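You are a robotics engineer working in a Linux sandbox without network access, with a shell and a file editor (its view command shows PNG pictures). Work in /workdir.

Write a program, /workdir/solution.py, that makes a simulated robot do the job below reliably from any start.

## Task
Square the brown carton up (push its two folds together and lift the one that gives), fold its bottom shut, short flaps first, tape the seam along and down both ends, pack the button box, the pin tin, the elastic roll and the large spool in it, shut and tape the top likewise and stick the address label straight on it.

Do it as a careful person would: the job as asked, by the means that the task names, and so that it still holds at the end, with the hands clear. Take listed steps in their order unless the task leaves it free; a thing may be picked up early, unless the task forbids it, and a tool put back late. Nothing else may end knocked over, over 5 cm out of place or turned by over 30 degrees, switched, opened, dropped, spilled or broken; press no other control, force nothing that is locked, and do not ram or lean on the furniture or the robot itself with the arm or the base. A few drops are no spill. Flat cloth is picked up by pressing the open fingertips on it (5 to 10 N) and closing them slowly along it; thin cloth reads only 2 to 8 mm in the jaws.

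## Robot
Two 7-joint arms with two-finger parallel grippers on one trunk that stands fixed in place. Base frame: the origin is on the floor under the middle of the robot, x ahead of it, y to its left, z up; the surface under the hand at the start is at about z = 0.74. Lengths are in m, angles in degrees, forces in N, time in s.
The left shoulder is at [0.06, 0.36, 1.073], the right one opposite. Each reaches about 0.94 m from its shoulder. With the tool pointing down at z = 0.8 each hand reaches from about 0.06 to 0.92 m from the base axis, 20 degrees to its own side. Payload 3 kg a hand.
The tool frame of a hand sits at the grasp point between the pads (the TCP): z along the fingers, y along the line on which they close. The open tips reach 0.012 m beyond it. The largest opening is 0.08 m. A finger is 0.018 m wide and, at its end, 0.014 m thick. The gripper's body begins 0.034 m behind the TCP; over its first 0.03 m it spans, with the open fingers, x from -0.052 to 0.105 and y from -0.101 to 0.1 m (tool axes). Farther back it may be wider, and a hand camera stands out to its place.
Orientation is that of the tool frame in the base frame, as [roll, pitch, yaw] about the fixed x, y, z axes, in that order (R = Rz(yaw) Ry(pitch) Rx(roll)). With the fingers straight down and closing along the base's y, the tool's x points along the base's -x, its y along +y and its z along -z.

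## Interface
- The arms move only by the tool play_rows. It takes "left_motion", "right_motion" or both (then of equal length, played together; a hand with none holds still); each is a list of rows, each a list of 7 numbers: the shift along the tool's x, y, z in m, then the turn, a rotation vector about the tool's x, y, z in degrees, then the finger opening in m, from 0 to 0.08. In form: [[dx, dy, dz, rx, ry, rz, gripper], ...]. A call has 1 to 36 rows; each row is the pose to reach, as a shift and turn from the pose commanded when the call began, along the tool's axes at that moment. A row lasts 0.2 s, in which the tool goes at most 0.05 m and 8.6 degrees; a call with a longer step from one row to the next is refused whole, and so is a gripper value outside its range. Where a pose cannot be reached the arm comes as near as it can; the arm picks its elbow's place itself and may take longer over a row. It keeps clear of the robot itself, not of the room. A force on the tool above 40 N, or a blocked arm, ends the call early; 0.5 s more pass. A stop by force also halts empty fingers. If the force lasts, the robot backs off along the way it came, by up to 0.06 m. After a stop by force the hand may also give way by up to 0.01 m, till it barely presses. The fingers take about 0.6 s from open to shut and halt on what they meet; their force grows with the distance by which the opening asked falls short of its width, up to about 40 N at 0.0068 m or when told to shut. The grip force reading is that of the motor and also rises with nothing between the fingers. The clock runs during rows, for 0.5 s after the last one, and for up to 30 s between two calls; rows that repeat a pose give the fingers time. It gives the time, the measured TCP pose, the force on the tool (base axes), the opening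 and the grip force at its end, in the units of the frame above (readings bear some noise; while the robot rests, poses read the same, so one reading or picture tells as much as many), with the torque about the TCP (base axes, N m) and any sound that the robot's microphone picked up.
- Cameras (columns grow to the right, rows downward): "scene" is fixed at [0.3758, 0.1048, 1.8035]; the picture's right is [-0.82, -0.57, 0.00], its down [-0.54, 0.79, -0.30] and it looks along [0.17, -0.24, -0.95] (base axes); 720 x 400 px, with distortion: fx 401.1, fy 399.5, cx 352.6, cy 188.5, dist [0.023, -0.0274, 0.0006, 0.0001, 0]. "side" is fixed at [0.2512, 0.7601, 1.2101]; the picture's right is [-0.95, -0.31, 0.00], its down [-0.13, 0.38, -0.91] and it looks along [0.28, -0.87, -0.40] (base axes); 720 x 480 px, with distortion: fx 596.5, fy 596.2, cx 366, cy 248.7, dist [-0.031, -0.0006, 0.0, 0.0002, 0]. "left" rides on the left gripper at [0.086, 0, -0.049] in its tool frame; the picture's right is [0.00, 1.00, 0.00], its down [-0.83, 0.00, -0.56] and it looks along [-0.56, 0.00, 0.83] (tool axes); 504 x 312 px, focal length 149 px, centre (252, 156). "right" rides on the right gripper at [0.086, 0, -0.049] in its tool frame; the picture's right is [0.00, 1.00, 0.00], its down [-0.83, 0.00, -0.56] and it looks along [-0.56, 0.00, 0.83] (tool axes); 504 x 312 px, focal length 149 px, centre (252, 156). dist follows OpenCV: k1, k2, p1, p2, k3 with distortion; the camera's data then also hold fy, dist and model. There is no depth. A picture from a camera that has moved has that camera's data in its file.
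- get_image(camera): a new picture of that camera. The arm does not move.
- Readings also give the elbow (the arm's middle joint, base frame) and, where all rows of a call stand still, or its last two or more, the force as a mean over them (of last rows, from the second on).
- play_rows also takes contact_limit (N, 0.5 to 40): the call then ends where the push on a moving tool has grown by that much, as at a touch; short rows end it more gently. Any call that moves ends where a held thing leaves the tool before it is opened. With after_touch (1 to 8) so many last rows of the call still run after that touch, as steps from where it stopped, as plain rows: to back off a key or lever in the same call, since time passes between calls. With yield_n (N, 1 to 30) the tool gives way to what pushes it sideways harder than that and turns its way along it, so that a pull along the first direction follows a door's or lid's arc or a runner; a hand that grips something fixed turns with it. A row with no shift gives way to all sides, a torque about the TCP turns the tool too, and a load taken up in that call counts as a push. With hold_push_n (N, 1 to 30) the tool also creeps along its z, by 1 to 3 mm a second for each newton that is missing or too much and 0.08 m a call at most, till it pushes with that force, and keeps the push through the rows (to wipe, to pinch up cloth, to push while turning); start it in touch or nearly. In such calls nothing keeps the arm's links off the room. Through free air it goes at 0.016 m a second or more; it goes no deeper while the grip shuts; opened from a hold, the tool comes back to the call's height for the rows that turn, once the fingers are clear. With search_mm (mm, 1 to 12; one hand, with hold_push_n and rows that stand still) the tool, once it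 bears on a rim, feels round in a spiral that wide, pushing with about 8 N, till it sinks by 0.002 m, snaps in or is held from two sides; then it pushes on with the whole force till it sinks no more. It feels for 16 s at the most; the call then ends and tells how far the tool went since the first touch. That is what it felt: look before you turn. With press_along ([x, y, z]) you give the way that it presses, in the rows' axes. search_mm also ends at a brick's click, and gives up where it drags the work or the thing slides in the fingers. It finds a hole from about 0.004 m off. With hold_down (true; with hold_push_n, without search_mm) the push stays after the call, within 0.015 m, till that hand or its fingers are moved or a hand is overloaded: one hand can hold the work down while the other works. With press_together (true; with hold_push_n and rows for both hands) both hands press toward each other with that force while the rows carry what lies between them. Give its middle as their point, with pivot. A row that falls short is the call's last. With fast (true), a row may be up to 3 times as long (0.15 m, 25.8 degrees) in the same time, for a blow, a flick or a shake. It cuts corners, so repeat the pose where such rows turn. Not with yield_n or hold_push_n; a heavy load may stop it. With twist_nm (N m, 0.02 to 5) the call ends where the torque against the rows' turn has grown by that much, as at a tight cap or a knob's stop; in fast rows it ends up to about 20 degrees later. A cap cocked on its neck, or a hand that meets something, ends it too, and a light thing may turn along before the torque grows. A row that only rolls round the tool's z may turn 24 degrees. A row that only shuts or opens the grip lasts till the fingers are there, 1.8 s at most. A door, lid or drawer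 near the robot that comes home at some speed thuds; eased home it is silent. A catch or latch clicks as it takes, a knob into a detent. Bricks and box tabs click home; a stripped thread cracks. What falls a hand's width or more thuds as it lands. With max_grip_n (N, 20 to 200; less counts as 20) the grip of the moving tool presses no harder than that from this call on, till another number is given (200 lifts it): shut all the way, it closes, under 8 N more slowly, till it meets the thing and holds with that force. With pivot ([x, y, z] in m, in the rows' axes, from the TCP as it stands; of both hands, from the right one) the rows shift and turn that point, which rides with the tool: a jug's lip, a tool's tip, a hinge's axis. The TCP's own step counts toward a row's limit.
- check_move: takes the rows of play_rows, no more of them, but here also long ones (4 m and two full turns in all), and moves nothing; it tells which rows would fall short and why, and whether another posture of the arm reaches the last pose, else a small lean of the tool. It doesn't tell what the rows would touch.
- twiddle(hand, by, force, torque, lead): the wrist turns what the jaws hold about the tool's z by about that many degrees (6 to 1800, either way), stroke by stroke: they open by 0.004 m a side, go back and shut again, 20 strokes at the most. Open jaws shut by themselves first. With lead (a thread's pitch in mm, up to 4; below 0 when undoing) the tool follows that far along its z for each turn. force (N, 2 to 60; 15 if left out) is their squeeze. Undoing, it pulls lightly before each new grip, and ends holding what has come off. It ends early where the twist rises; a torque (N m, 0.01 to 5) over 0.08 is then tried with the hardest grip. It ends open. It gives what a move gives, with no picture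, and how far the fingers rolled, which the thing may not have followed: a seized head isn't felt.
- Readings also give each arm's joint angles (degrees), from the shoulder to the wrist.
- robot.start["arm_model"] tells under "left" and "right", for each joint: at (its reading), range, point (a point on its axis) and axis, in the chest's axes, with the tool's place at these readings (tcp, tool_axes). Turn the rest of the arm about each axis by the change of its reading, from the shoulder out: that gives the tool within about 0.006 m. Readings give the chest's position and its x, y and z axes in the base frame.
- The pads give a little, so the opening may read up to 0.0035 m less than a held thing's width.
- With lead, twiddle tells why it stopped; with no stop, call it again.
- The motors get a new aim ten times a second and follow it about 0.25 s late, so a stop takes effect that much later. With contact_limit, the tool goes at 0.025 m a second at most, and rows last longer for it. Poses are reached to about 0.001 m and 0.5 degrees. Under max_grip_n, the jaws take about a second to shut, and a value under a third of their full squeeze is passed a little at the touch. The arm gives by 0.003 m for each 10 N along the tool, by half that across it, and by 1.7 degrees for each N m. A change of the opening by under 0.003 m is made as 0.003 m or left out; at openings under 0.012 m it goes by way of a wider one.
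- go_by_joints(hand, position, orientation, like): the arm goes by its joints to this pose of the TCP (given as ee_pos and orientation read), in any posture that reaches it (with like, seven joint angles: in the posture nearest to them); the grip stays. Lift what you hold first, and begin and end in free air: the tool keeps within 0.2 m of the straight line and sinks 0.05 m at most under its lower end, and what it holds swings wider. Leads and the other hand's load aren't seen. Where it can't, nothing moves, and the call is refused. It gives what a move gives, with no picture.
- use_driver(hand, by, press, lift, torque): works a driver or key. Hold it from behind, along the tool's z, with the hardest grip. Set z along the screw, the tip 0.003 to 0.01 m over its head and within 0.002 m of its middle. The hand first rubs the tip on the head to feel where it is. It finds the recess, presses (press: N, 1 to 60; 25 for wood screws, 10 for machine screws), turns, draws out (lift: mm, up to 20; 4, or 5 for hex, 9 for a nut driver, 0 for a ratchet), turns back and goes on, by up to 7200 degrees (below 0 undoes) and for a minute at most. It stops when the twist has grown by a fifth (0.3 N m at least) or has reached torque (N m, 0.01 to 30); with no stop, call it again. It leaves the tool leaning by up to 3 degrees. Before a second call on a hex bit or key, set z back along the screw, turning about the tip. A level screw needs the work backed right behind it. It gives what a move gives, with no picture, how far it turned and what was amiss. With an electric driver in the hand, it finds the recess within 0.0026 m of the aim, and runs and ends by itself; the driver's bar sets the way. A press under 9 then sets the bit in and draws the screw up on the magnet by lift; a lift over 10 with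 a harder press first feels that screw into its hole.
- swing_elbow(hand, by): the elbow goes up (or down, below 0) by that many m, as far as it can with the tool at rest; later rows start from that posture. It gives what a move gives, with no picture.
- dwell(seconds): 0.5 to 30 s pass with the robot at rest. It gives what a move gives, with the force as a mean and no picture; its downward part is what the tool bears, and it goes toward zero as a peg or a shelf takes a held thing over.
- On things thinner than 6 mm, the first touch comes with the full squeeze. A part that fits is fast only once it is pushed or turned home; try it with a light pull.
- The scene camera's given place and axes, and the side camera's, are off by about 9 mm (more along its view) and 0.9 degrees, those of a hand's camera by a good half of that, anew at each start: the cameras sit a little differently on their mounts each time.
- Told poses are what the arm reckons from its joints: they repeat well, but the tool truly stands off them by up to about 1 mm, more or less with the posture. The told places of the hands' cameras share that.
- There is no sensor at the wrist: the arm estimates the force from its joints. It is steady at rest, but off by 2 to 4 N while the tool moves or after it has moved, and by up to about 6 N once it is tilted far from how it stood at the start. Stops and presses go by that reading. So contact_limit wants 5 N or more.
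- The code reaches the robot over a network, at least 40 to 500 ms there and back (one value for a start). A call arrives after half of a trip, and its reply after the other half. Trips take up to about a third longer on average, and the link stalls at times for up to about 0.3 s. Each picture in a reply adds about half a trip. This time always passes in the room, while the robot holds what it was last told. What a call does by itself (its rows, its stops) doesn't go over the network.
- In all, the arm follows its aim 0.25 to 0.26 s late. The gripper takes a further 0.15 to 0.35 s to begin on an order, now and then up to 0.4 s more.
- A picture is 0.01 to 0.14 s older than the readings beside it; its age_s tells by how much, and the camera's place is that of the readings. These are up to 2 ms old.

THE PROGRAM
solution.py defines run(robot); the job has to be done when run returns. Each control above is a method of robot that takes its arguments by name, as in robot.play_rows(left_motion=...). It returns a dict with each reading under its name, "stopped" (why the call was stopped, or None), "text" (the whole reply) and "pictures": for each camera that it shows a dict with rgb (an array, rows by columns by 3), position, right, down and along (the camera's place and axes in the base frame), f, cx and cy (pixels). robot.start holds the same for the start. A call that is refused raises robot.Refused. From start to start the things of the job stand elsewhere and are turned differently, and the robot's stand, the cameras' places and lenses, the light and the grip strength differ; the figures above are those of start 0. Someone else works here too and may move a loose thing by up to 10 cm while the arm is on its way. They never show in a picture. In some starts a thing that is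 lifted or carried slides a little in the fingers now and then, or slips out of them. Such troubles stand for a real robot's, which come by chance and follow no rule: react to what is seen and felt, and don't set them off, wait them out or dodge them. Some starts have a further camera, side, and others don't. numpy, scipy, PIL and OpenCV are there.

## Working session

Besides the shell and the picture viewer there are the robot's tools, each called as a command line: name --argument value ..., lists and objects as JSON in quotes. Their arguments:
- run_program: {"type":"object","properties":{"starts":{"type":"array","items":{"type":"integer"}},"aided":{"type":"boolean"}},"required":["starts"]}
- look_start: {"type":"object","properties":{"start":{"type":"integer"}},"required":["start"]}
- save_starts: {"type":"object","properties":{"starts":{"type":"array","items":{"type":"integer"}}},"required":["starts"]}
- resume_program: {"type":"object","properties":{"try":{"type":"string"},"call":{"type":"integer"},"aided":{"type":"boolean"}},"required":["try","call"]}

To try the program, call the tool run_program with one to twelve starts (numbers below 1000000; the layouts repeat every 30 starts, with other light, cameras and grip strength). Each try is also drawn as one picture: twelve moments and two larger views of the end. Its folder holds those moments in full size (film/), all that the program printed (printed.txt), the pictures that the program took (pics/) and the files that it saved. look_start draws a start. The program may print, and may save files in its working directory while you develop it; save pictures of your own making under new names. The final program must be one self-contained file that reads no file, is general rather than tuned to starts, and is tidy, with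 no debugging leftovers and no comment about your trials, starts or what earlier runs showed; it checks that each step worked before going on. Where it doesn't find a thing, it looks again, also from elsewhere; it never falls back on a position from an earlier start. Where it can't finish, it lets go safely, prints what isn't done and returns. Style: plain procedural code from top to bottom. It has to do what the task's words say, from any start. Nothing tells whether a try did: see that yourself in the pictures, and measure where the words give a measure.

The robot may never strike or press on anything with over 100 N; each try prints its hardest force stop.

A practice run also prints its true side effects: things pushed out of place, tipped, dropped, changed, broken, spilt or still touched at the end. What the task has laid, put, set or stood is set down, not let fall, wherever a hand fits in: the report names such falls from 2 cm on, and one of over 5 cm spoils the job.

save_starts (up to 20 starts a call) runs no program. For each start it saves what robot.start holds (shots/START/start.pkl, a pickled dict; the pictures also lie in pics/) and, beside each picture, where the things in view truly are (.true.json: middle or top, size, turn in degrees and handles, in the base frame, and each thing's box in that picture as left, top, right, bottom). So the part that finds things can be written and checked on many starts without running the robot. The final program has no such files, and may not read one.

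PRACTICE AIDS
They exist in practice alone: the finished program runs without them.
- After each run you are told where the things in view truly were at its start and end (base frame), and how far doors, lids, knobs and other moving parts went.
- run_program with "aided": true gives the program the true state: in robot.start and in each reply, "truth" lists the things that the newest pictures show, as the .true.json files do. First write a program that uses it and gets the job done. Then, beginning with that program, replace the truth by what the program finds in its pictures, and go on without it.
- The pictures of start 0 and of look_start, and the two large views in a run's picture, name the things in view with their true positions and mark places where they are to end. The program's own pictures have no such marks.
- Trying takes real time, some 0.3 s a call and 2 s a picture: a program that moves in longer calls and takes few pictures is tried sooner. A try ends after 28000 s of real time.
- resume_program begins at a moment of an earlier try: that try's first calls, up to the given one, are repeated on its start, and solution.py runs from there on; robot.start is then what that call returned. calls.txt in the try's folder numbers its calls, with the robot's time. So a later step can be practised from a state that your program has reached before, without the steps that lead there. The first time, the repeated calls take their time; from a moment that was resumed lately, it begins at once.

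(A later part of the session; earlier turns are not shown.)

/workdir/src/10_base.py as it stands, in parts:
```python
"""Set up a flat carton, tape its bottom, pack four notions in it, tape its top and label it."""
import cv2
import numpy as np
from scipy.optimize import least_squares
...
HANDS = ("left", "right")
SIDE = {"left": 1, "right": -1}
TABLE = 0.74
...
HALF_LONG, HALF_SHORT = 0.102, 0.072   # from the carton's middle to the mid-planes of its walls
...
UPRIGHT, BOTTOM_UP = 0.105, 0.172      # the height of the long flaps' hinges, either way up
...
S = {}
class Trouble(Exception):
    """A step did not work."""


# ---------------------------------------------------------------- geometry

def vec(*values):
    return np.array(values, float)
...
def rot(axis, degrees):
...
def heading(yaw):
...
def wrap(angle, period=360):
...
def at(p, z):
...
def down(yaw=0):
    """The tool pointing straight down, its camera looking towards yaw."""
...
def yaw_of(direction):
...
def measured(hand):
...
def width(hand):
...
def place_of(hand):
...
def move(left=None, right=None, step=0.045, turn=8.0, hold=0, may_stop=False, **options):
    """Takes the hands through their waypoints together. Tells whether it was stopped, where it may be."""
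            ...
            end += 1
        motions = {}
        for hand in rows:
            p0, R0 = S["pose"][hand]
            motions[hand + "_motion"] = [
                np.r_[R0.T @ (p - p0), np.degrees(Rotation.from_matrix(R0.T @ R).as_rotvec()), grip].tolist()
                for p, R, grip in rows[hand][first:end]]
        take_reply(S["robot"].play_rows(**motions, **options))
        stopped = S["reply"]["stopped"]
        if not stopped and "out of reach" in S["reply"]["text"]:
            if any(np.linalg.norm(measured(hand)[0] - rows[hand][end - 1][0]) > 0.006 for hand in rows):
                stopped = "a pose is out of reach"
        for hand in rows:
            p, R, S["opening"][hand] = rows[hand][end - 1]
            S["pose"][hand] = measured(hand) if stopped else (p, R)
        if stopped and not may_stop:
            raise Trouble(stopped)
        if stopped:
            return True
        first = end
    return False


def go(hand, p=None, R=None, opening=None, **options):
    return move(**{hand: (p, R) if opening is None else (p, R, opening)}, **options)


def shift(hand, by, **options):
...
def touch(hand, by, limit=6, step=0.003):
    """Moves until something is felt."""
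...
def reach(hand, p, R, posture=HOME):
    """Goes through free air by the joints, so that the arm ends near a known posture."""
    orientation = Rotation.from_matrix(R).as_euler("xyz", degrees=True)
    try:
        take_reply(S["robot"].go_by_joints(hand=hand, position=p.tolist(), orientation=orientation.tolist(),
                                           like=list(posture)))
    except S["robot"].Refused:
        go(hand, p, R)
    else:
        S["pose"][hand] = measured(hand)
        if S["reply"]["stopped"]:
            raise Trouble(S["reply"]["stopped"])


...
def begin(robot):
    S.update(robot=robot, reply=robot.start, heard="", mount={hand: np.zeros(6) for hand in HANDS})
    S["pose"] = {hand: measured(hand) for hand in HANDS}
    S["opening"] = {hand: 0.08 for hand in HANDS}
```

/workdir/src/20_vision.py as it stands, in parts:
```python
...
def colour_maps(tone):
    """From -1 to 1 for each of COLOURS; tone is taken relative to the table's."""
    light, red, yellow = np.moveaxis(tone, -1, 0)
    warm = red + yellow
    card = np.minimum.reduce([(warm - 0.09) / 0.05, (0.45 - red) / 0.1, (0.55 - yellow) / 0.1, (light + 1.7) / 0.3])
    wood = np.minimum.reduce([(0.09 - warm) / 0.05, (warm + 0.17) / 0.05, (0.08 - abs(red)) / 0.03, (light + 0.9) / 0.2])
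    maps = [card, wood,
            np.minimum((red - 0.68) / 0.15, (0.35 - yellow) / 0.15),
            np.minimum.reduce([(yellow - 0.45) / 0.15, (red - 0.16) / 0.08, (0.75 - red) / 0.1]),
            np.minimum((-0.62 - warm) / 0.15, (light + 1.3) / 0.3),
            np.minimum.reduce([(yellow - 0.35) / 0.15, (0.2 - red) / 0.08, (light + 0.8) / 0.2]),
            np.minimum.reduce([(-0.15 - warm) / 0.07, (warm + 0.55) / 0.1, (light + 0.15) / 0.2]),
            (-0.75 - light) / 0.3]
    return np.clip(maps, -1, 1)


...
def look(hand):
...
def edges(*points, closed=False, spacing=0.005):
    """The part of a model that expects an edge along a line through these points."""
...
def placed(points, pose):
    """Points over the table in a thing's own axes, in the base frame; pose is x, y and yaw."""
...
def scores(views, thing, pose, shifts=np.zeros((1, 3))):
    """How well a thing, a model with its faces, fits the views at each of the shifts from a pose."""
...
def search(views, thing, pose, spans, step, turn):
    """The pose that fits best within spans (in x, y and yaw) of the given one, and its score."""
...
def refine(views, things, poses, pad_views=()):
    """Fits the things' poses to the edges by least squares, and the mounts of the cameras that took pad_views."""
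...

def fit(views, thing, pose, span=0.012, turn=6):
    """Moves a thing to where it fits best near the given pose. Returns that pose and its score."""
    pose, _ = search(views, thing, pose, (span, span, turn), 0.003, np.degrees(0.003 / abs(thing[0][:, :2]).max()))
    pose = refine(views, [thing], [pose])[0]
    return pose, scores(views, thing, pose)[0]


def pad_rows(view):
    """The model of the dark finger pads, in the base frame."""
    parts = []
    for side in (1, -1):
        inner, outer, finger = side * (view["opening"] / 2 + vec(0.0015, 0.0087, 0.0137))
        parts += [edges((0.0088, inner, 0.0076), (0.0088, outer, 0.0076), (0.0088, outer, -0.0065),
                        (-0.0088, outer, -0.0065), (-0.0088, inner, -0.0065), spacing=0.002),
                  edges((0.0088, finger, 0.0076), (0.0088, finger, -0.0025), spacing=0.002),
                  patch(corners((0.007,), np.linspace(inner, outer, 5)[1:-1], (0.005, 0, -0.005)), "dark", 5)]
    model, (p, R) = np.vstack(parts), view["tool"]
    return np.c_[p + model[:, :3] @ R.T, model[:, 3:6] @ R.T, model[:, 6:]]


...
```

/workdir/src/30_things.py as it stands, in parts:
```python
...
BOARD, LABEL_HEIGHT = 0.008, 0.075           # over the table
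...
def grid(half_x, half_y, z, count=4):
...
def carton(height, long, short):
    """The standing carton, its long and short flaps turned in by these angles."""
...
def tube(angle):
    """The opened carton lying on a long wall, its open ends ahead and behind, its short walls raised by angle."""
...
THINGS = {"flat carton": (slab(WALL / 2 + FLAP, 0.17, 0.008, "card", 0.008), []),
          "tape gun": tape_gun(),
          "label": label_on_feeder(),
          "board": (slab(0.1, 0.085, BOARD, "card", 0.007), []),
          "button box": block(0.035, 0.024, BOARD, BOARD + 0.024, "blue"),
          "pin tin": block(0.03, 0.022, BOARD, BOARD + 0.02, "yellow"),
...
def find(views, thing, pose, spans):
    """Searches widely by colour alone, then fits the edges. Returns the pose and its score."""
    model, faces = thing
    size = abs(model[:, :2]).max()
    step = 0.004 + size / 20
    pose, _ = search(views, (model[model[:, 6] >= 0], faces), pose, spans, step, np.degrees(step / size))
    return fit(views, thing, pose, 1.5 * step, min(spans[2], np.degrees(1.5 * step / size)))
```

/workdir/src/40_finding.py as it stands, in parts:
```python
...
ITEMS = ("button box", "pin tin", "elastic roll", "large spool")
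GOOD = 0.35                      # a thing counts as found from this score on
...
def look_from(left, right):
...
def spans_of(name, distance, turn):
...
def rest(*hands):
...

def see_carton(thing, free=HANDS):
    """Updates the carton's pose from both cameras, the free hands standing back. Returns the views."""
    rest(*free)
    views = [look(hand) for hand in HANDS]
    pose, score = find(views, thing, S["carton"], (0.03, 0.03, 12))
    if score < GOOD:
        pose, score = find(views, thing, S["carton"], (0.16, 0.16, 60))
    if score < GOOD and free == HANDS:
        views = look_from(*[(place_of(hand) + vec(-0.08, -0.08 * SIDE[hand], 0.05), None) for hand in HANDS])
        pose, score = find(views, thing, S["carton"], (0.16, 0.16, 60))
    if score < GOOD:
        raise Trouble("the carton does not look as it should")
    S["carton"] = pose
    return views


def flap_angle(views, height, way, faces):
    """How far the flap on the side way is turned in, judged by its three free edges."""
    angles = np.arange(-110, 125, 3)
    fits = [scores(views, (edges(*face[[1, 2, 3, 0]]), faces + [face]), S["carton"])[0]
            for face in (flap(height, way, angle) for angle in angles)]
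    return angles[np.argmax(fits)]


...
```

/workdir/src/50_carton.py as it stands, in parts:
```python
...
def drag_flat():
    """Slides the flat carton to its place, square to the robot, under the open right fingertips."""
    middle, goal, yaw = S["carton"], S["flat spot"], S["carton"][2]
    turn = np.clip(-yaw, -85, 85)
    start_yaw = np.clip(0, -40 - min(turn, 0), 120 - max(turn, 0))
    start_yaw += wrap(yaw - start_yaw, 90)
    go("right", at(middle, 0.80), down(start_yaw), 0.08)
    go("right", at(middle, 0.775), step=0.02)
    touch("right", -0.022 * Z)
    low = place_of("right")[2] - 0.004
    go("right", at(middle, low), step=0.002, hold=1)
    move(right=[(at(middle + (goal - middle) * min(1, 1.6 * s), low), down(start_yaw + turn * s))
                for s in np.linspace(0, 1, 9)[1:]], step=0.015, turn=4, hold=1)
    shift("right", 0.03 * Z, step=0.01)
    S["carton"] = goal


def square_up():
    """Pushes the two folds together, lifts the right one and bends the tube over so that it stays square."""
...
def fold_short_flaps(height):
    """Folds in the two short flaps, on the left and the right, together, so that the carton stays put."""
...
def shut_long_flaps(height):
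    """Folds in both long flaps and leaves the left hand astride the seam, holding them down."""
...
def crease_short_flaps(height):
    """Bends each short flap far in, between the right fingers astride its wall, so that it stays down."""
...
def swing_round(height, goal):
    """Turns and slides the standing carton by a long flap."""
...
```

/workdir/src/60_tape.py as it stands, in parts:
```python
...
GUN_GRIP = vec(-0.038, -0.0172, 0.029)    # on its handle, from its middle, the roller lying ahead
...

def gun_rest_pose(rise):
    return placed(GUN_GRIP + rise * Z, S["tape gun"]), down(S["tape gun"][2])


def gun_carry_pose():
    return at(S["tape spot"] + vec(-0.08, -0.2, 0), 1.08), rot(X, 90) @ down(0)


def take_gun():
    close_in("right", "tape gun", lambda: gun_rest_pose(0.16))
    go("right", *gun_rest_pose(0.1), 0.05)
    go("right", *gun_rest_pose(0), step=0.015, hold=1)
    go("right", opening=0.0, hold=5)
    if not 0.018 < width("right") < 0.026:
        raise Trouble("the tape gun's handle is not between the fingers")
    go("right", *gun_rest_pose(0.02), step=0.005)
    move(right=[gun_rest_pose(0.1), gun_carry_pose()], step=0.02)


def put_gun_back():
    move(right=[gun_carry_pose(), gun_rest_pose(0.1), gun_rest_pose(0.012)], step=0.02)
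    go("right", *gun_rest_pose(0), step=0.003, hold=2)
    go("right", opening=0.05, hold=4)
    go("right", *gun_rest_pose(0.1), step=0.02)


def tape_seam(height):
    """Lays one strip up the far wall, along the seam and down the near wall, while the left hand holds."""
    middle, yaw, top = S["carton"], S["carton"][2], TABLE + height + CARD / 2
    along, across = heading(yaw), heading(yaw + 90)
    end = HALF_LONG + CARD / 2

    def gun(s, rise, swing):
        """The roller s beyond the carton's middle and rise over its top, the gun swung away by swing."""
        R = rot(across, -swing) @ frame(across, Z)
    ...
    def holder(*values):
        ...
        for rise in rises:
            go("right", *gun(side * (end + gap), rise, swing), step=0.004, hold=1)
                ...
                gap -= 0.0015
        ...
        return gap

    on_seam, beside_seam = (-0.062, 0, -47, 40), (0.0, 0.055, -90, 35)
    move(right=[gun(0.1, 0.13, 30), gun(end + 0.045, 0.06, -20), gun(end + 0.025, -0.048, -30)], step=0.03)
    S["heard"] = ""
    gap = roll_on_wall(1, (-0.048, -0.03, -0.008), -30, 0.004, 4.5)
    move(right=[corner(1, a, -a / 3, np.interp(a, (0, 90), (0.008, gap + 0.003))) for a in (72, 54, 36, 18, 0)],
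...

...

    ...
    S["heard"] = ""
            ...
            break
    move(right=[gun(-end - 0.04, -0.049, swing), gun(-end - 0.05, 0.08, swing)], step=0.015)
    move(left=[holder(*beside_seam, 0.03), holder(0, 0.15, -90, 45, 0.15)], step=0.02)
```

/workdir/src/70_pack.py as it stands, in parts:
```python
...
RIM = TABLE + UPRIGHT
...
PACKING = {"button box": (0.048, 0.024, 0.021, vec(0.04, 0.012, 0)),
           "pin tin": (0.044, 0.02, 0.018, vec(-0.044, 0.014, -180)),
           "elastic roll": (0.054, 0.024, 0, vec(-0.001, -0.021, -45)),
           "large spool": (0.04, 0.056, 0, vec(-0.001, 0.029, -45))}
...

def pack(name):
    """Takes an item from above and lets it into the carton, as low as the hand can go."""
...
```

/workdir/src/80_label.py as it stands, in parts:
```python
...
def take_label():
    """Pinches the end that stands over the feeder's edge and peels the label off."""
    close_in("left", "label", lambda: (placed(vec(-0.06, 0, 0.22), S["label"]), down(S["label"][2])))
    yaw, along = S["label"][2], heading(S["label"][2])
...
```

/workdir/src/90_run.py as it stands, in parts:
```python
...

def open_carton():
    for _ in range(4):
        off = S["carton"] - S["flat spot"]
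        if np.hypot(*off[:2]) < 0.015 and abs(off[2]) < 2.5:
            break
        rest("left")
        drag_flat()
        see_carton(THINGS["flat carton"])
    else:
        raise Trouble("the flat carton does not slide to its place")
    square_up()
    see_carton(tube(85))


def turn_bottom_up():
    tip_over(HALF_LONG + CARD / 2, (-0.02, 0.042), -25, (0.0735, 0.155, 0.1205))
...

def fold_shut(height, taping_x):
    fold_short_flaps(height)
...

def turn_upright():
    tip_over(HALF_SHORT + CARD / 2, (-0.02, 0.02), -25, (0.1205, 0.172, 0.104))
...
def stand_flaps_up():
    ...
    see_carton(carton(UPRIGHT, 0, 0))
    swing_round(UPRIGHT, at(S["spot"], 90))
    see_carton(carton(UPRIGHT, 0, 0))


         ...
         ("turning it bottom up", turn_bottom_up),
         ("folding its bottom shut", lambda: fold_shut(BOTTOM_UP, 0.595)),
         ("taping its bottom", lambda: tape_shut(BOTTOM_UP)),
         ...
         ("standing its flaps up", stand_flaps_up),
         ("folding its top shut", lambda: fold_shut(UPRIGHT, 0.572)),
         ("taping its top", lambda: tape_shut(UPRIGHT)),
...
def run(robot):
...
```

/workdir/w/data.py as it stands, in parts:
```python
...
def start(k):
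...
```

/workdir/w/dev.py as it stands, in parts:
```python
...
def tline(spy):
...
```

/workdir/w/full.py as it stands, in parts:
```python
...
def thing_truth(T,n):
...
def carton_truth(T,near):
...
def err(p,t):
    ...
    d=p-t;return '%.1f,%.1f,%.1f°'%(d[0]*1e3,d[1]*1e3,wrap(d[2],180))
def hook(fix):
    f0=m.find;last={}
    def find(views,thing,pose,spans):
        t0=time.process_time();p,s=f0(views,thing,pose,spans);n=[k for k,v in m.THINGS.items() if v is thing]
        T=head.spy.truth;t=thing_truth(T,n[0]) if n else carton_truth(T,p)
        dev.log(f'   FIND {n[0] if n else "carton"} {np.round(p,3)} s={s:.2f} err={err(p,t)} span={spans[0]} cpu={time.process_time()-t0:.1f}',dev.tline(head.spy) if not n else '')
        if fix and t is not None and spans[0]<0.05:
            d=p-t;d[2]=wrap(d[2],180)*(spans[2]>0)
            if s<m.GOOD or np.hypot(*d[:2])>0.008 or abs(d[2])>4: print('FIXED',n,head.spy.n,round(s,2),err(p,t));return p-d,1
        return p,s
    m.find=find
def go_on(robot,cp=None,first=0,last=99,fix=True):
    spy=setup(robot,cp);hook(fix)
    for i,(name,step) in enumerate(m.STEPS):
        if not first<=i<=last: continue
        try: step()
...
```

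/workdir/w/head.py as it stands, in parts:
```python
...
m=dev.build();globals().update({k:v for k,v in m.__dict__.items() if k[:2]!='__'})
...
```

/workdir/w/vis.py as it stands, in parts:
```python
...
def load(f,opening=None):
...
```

View /workdir/w/a.png

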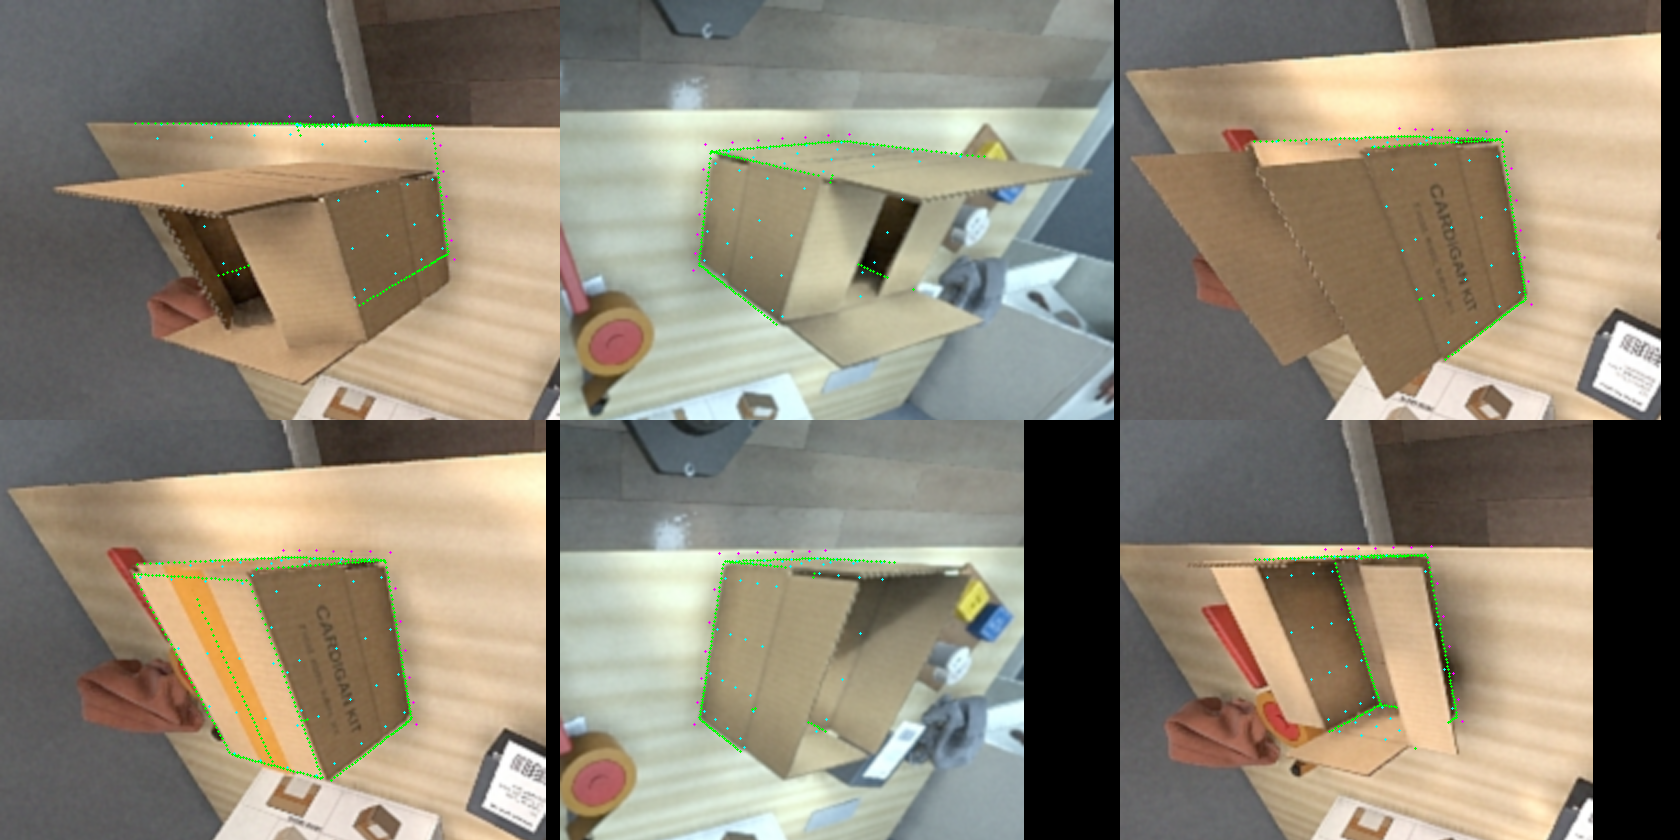

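```bash
cd /workdir; python3 - <<'EOF'
def rep(a,b):
    global s
    assert s.count(a)>=1,a
    s=s.replace(a,b)
def cut(a,b,new):
    global s
    i=s.index(a);j=s.index(b,i+1) if b else len(s);s=s[:i]+new+s[j:]
s=open('src/10_base.py').read()
rep('import cv2\n','import re\n\nimport cv2\n')
rep('''    """A step did not work."""
''','''    """A step did not work."""


class Lost(Trouble):
    """What a hand held has left its fingers."""
''')
cut('        stopped = S["reply"]["stopped"]\n','def go(hand','''        stopped = S["reply"]["stopped"]
        short = dict(re.findall(r"(left|right) hand out of reach.*?row (\\d+)", S["reply"]["text"]))
        end = min([end] + [first + int(row) for row in short.values()])
        for hand in rows:
            p, R, S["opening"][hand] = rows[hand][end - 1]
            if hand in short and not stopped and np.linalg.norm(measured(hand)[0] - p) > 0.012:
                stopped = "a pose is out of reach"
            S["pose"][hand] = measured(hand) if stopped or hand in short else (p, R)
        if stopped and not may_stop:
            raise (Lost if "left the tool" in stopped else Trouble)(stopped)
        if stopped:
            return True
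        first = end
    return False


''')
rep('''            raise Trouble(S["reply"]["stopped"])''','''            raise (Lost if "left the tool" in S["reply"]["stopped"] else Trouble)(S["reply"]["stopped"])''')
open('src/10_base.py','w').write(s)

s=open('src/20_vision.py').read()
rep('(warm - 0.09) / 0.05, (0.45','(warm - 0.1) / 0.1, (0.45')
cut('def fit(','def pad_rows','''def fit(views, thing, pose, span, turn):
    """Moves a thing to where it fits best near the given pose. Returns that pose and its score."""
    size = abs(thing[0][:, :2]).max()
    for step in (span / 8, span / 24):
        pose, _ = search(views, thing, pose, (span, span, turn), step, np.degrees(step / size))
        span, turn = 1.5 * step, min(turn, np.degrees(1.5 * step / size))
    pose = refine(views, [thing], [pose])[0]
    return pose, scores(views, thing, pose)[0]


''')
open('src/20_vision.py','w').write(s)

s=open('src/30_things.py').read()
rep('''    return fit(views, thing, pose, 1.5 * step, min(spans[2], np.degrees(1.5 * step / size)))''','''    return fit(views, thing, pose, 3 * step, min(spans[2], np.degrees(2 * step / size)))''')
open('src/30_things.py','w').write(s)

s=open('src/40_finding.py').read()
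cut('def see_carton','def flap_angle','''def spot_carton(views, thing, span=0.024):
    """The carton's pose and score: near where it should be, else anywhere around."""
    near = fit(views, thing, S["carton"], span, 8)
    if near[1] > GOOD + 0.12:
        return near
    far = find(views, thing, S["carton"], (0.14, 0.14, 45))
    return far if far[1] > near[1] + 0.05 else near


def see_carton(thing):
    """Updates the carton's pose from both cameras, the hands standing back. Returns the views."""
    rest(*HANDS)
    views = [look(hand) for hand in HANDS]
    pose, score = spot_carton(views, thing)
    if score < GOOD:
        views = look_from(*[(place_of(hand) + vec(-0.08, -0.08 * SIDE[hand], 0.05), None) for hand in HANDS])
        pose, score = spot_carton(views, thing)
    if score < GOOD:
        raise Trouble("the carton does not look as it should")
    S["carton"] = pose
    return views


''')
cut('def flap_angle',None,'''def flap_angles(views, height, long, short, pair):
    """How far the long (pair is Y) or short (X) flaps are turned in, judged by their free edges."""
    faces, found = carton(height, long, short)[1], []
    for way in (pair, -pair):
        others = [face for face in faces if not np.allclose(face[0], flap(height, way, 0)[0])]
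        angles = np.arange(-110, 120, 2)
        fits = [scores(views, (edges(*face[[1, 2, 3, 0]]), others + [face]), S["carton"])[0]
                for face in (flap(height, way, angle) for angle in angles)]
        found.append(angles[np.argmax(fits)])
    return np.array(found)


def relative(points, pose):
    """The inverse of placed."""
    return (points - at(pose, TABLE)) @ rot(Z, pose[2])


def sunk(name):
    """How far an item stands below the board's top, which it may have left."""
    off_board = (abs(relative(at(S[name], 0), S["board"])[:2]) > (0.1, 0.085)).any()
    return BOARD * (name in ITEMS and off_board)


def as_it_lies(name):
    model, faces = THINGS[name]
    return np.c_[model[:, :3] - sunk(name) * Z, model[:, 3:]], [face - sunk(name) * Z for face in faces]


def look_around(hand, name):
    """Searches for a thing that is not where it was, from high over several places."""
    middle, views = vec(S["edge"] + 0.2, S[name][1], S[name][2]), []
    go(hand, at(place_of(hand), 1.0), opening=0.08)
    for dx, dy in ((-0.03, 0), (0.03, 0.14), (0.08, -0.14)):
        reach(hand, at(middle + vec(dx, dy * SIDE[hand], 0), 1.08), rot(Y, 30) @ down(0))
        views.append(look(hand))
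        if len(views) > 1:
            pose, score = find(views, THINGS[name], middle, spans_of(name, 0.3, 180))
            if score > GOOD + 0.1:
                S[name] = pose
                return
    raise Trouble(f"the {name} is not to be seen")


def close_in(hand, name, viewpoint, rises):
    """Comes down on a thing, looking at each of the rises, and starts anew wherever it is not as expected."""
    for _ in range(6):
        go(hand, at(place_of(hand), max(place_of(hand)[2], viewpoint(rises[0])[0][2])), opening=0.08)
        reach(hand, *viewpoint(rises[0]))
        for rise in rises:
            if rise != rises[0] and go(hand, *viewpoint(rise), step=0.03, may_stop=True):
                break
            pose, score = fit([look(hand)], as_it_lies(name), S[name], 0.016, spans_of(name, 0, 9)[2])
            if score < GOOD:
                look_around(hand, name)
                break
            change, S[name] = pose - S[name], at(pose, pose[2] if spans_of(name, 0, 1)[2] else 0)
            if np.hypot(*change[:2]) > 0.012 or abs(change[2]) > 7 * bool(spans_of(name, 0, 1)[2]) > 0:
                break
        else:
            return
    raise Trouble(f"the {name} does not stay where it is seen")
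''')
open('src/40_finding.py','w').write(s)

s=open('src/50_carton.py').read()
cut('    middle, goal, yaw = S["carton"], S["flat spot"]','    low = place_of','''    def grip_yaw():
        yaw = np.clip(0, -40 - min(turn(), 0), 120 - max(turn(), 0))
        return yaw + wrap(S["flat carton"][2] - yaw, 90)

    def turn():
        return -wrap(S["flat carton"][2] - 20, 180) - 20

    S["flat carton"] = S["carton"]
    close_in("right", "flat carton", lambda rise: (at(S["flat carton"], TABLE + rise), down(grip_yaw())), (0.2, 0.1))
    middle, goal, start_yaw = S["flat carton"], S["flat spot"], grip_yaw()
    go("right", at(middle, 0.775), down(start_yaw), step=0.02)
    touch("right", -0.022 * Z)
''')
rep('down(start_yaw + turn * s)','down(start_yaw + turn() * s)')
open('src/50_carton.py','w').write(s)

s=open('src/60_tape.py').read()
cut('def gun_rest_pose','def gun_carry_pose','''def gun_rest_pose(rise, place="tape gun"):
    return placed(GUN_GRIP + rise * Z, S[place]), down(S[place][2])


''')
cut('def take_gun','def tape_seam','''def take_gun():
    for _ in range(3):
        close_in("right", "tape gun", gun_rest_pose, (0.16, 0.07))
        S.setdefault("gun's place", S["tape gun"])
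        go("right", *gun_rest_pose(0.045), 0.05, step=0.02)
        if not go("right", *gun_rest_pose(0), step=0.015, hold=1, may_stop=True):
            go("right", opening=0.0, hold=5)
            if 0.018 < width("right") < 0.026:
                go("right", *gun_rest_pose(0.02), step=0.005)
                go("right", *gun_rest_pose(0.1), step=0.02)
                return
            go("right", opening=0.05, hold=4)
    raise Trouble("the tape gun's handle does not come between the fingers")


def put_gun_back():
    move(right=[gun_rest_pose(rise, "gun's place") for rise in (0.1, 0.012)], step=0.02)
    go("right", *gun_rest_pose(0, "gun's place"), step=0.003, hold=2)
    S["tape gun"] = S.pop("gun's place")
    go("right", opening=0.05, hold=4)
    go("right", *gun_rest_pose(0.1), step=0.02)


''')
rep('''    move(right=[gun(0.1, 0.13, 30), gun(end + 0.045, 0.06, -20), gun(end + 0.025, -0.048, -30)], step=0.03)
    S["heard"] = ""
''','''    go("right", *gun_carry_pose(), step=0.02)
    move(right=[gun(0.1, 0.13, 30), gun(end + 0.04, 0.06, -12), gun(end + 0.025, -0.048, -22)], step=0.03)
''')
rep('''            break
    move(right=[gun(-end - 0.04''','''            break
    else:
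        raise Trouble("the tape does not cut")
    S["taped"].add(height)
    move(right=[gun(-end - 0.04''')
rep('''holder(0, 0.15, -90, 45, 0.15)], step=0.02)
''','''holder(0, 0.15, -90, 45, 0.15)], step=0.02)
    go("right", *gun_carry_pose(), step=0.02)
''')
open('src/60_tape.py','w').write(s)

s=open('src/70_pack.py').read()
cut('def pack(',None,'''def clearance(p, R, opening, points):
    """How far the fingers, the body and the camera of a hand stay from these points."""
    q = (points - p) @ R
    q[:, 1] = abs(q[:, 1])
    parts = (((0, opening / 2 + 0.01, -0.012), (0.01, 0.01, 0.024)), ((-0.012, 0, -0.066), (0.04, 0.1, 0.03)),
             ((0.07, 0, -0.066), (0.04, 0.022, 0.03)))
    return min((abs(q - middle) - half).max(1).min() for middle, half in parts)


def item_grip(name, rise):
    """The hand rise over its grip on an item, turned and leant so that it clears the feeder and the other items."""
    size, height, offset, _ = PACKING[name]
    around = [placed(grid(0.07, 0.06, LABEL_HEIGHT, 15) + 0.014 * X, S["label"])]
    around += [placed(THINGS[other][0][THINGS[other][0][:, 7] > 0, :3], S[other]) for other in ITEMS[ITEMS.index(name) + 1:]]
    first = wrap(S[name][2] + 45, 180) - 45
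    yaws = [yaw for yaw in (first, first - 180, first + 180) if -170 < yaw < 70] if offset else (-45, -90, 0, -135)
    grips = [(at(S[name] - offset * heading(yaw), TABLE + BOARD - sunk(name) + height + 0.002),
              rot(heading(yaw), lean) @ down(yaw)) for lean in (0, 8, -8) for yaw in yaws]
    p, R = max(grips, key=lambda grip: min(0.001, clearance(*grip, size + 0.02, np.vstack(around))))
    return p + rise * Z, R


def take_item(name):
    size = PACKING[name][0]
    for _ in range(3):
        close_in("left", name, lambda rise: item_grip(name, rise), (0.135, 0.045))
        go("left", *item_grip(name, 0.03), min(size + 0.02, 0.08), step=0.012)
        if not go("left", *item_grip(name, 0), step=0.006, hold=1, contact_limit=8, may_stop=True):
            go("left", opening=0.0, hold=6, max_grip_n=20)
            if abs(width("left") - size) < 0.007:
                shift("left", 0.02 * Z, step=0.006)
                return
            go("left", opening=min(size + 0.02, 0.08), hold=4)
    raise Trouble(f"the {name} does not come between the fingers")


def let_into_carton(name):
    """Carries the held item over the carton and lets it in, as low as the hand can go."""
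    size, height, _, goal = PACKING[name]
    carry = RIM + 0.04 + height

    def over_carton(share, z, aside=0.0):
        return at(placed(at(goal * share, 0), S["carton"]) + aside * Y, z), down(S["carton"][2] + goal[2])

    move(left=[(at(place_of("left"), carry), None), over_carton(0.7, carry, 0.2), over_carton(0.7, carry)], step=0.025)
    move(left=[over_carton(0.7, 0.86), over_carton(1, 0.835)], step=0.012)
    shift("left", -0.03 * Z, step=0.003, contact_limit=7, may_stop=True)
    if place_of("left")[2] - height > TABLE + 0.056:
        raise Trouble(f"the {name} does not go low enough into the carton")
    go("left", opening=size + 0.006, hold=4, max_grip_n=200)
    move(left=[over_carton(0.7, 0.86), over_carton(0.7, 0.9), over_carton(0.7, 0.95, 0.2)], step=0.025)


def pack(name):
    for _ in range(3):
        try:
            take_item(name)
            let_into_carton(name)
            return
        except Lost:
            S[name] = at(place_of("left"), S[name][2])
            look_around("left", name)
            if (abs(relative(at(S[name], 0), S["carton"])[:2]) < (HALF_LONG, HALF_SHORT)).all():
                return
    raise Trouble(f"the {name} keeps slipping")
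''')
open('src/70_pack.py','w').write(s)

s=open('src/80_label.py').read()
rep('''lambda: (placed(vec(-0.06, 0, 0.22), S["label"]), down(S["label"][2])))''','''lambda rise: (placed(vec(-0.05, 0, rise), S["label"]), down(S["label"][2])), (0.22, 0.16))
    shift("left", 0.05 * Z)''')
open('src/80_label.py','w').write(s)

s=open('src/90_run.py').read()
cut('def open_carton','def turn_bottom_up','''def open_carton():
    rest("left")
    for _ in range(4):
        drag_flat()
        see_carton(THINGS["flat carton"])
        off = S["carton"] - S["flat spot"]
        if np.hypot(*off[:2]) < 0.02 and abs(off[2]) < 4.5:
            square_up()
            see_carton(tube(85))
            return
    raise Trouble("the flat carton does not slide to its place")


''')
cut('def fold_shut','def turn_upright','''def swing_to(height, short, goal):
    for _ in range(3):
        swing_round(height, goal)
        see_carton(carton(height, 0, short))
        off = S["carton"] - goal
        if np.hypot(*off[:2]) < 0.012 and abs(off[2]) < 6:
            return
    raise Trouble("the carton does not slide to its place")


def fold_shut(height, taping_x):
    fold_short_flaps(height)
    see_carton(carton(height, 0, 50))
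    for _ in range(3):
        crease_short_flaps(height)
        views = see_carton(carton(height, 0, 85))
        if flap_angles(views, height, 0, 85, X).min() >= 78:
            break
    else:
        raise Trouble("the short flaps do not stay down")
    swing_to(height, 85, at(S["tape spot"], (taping_x - S["tape spot"][0]) / 0.0036 - 1))
    shut_long_flaps(height)
    rest("right")
    pose, score = fit([look(hand) for hand in HANDS], carton(height, 90, 90), S["carton"], 0.014, 7)
    if score < GOOD - 0.1:
        raise Trouble("the long flaps are not shut")
    S["carton"] = pose


def tape_shut(height):
    for _ in range(3):
        try:
            take_gun()
            if height not in S["taped"]:
                tape_seam(height)
            put_gun_back()
            break
        except Lost:
            look_around("right", "tape gun")
    else:
        raise Trouble("the tape gun keeps slipping")
    see_carton(carton(height, 90, 90))


''')
rep('''    swing_round(UPRIGHT, at(S["spot"], 90))
    see_carton(carton(UPRIGHT, 0, 0))
''','''    swing_to(UPRIGHT, 0, at(S["spot"], 90))
''')
rep('BOTTOM_UP, 0.595','BOTTOM_UP, 0.605');rep('UPRIGHT, 0.572','UPRIGHT, 0.583')
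open('src/90_run.py','w').write(s)
s=open('src/10_base.py').read()
rep('heard="", mount','heard="", taped=set(), mount')
open('src/10_base.py','w').write(s)

s=open('w/full.py').read()
cut('def hook','def go_on','''def hook(fix):
    f0=m.fit;a0=m.flap_angles
    def fit(views,thing,pose,span,turn):
        p,s=f0(views,thing,pose,span,turn);n=[k for k,v in m.THINGS.items() if v[0].shape==thing[0].shape and np.allclose(v[0][:,:2],thing[0][:,:2])]
        caller=sys._getframe(1).f_code.co_name
        T=head.spy.truth;t=thing_truth(T,n[0]) if n else carton_truth(T,p)
        dev.log(f'   FIT {n[0] if n else "carton"} {caller} {np.round(p,3)} s={s:.2f} err={err(p,t)}',dev.tline(head.spy))
        if fix and t is not None and not n and caller!='find':
            d=p-t;d[2]=wrap(d[2],180)
            if s<m.GOOD-0.1 or np.hypot(*d[:2])>0.009 or abs(d[2])>5: print('FIXED',head.spy.n,round(s,2),err(p,t));return p-d,1
        return p,s
    def flap_angles(*a):
        r=a0(*a);dev.log('   FLAPS',r);return r
    m.fit=fit;m.flap_angles=flap_angles
''')
open('w/full.py','w').write(s)
EOF
cd w; cat > t2.py <<'EOF'
from t1 import *
import full,re,time
for run,states in(('080_start0',[0,0,(BOTTOM_UP,0,0),(BOTTOM_UP,0,50),(BOTTOM_UP,0,85),(BOTTOM_UP,0,85),(BOTTOM_UP,90,90)]),('080_start17',[0,0,0,(BOTTOM_UP,0,0),(BOTTOM_UP,0,50),(BOTTOM_UP,0,85),(BOTTOM_UP,0,85),(BOTTOM_UP,90,90),(BOTTOM_UP,90,90),(UPRIGHT,0,0),(UPRIGHT,-87,0)])):
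    F=sorted(glob.glob(f'/workdir/runs/{run}/p*see_carton.png'));P=re.findall(r'FIND (?:flat )?carton \[(.*?)\].*span=0.03',open(f'/workdir/runs/{run}/log.txt').read())
    for i,st in enumerate(states):
        if not st: continue
        S['carton']=np.array(P[i].split(),float)+vec(0.007,-0.005,3);S['edge']=0.39
        V=[load(f) for f in F[2*i:2*i+2]];th=carton(*st);T=V[1]['truth'];t0=time.time();p,s=spot_carton(V,th,0.014 if st[1]==90 else 0.024);S['carton']=p
        print(run[-3:],st,full.err(p,full.carton_truth(T,p)),round(s,2),flap_angles(V,*st,X) if st[2]==85 else '',round(time.time()-t0,1),end=' | ')
s,T=data.start(2);S.update({n:full.thing_truth(T,n) for n in THINGS if n!='tape gun'})
for k in (0,2,16,17,20):
    s,T=data.start(k);S.update({n:full.thing_truth(T,n) for n in THINGS if n!='tape gun'})
    print(k,[(round(yaw_of(-item_grip(n,0)[1][:,0])),round(np.degrees(np.arccos(-item_grip(n,0)[1][2,2])))) for n in ITEMS])
EOF
python3 t2.py
```

```text
rt0 (0.172, 0, 0) 1.5,-1.4,-0.3° 0.56  0.1 | rt0 (0.172, 0, 50) 1.9,-0.6,-0.1° 0.51  0.1 | rt0 (0.172, 0, 85) 1.6,-1.1,0.0° 0.52 [82 82] 0.5 | rt0 (0.172, 0, 85) -2.1,-0.5,-2.8° 0.6 [ 14 -42] 0.5 | rt0 (0.172, 90, 90) 0.0,1.7,-0.1° 0.44  0.4 | t17 (0.172, 0, 0) 2.4,1.4,0.4° 0.52  0.1 | t17 (0.172, 0, 50) 2.7,-1.2,0.3° 0.5  0.1 | t17 (0.172, 0, 85) 2.6,-3.3,-0.4° 0.5 [86 84] 0.5 | t17 (0.172, 0, 85) -0.2,-0.6,-2.2° 0.53 [ 12 -44] 0.5 | t17 (0.172, 90, 90) 0.6,1.6,-0.0° 0.39  0.4 | t17 (0.172, 90, 90) 1.2,-0.4,-0.8° 0.5  0.2 | t17 (0.105, 0, 0) 2.9,-1.4,0.6° 0.62  0.1 | t17 (0.105, -87, 0) 3.7,-0.8,0.6° 0.61  0.1 | /workdir/w/t2.py:13: RuntimeWarning: invalid value encountered in arccos
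  print(k,[(round(yaw_of(-item_grip(n,0)[1][:,0])),round(np.degrees(np.arccos(-item_grip(n,0)[1][2,2])))) for n in ITEMS])
Traceback (most recent call last):
  File "/workdir/w/t2.py", line 13, in <module>
    print(k,[(round(yaw_of(-item_grip(n,0)[1][:,0])),round(np.degrees(np.arccos(-item_grip(n,0)[1][2,2])))) for n in ITEMS])
                                                     ~~~~~^^^^^^^^^^^^^^^^^^^^^^^^^^^^^^^^^^^^^^^^^^^^^^^^
ValueError: cannot convert float NaN to integer
```

```bash
cd /workdir/w; cat > t2.py <<'EOF'
from t1 import *
import full
for k in range(30):
    s,T=data.start(k);P={n:full.thing_truth(T,n) for n in THINGS if n!='tape gun'}
    if any(v is None for v in P.values()): continue
    S.update(P)
    o=[(round(yaw_of(-item_grip(n,0)[1][:,0])),round(np.degrees(np.arccos(min(1,-item_grip(n,0)[1][2,2]))))) for n in ITEMS]
    if any(b for a,b in o) or o[2][0]!=-45 or o[3][0]!=-45 or not -135<=o[0][0]<=45 or not -135<=o[1][0]<=45: print(k,o)
EOF
python3 t2.py
```

```text
2 [(-85, 8), (-93, 0), (-45, 0), (-45, 0)]
14 [(0, 0), (-8, 0), (0, 0), (-45, 0)]
16 [(-9, 0), (-17, 0), (0, 0), (-45, 0)]
20 [(-12, 0), (-20, 0), (0, 0), (-45, 0)]
24 [(-14, 0), (-22, 0), (0, 0), (-45, 0)]
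```

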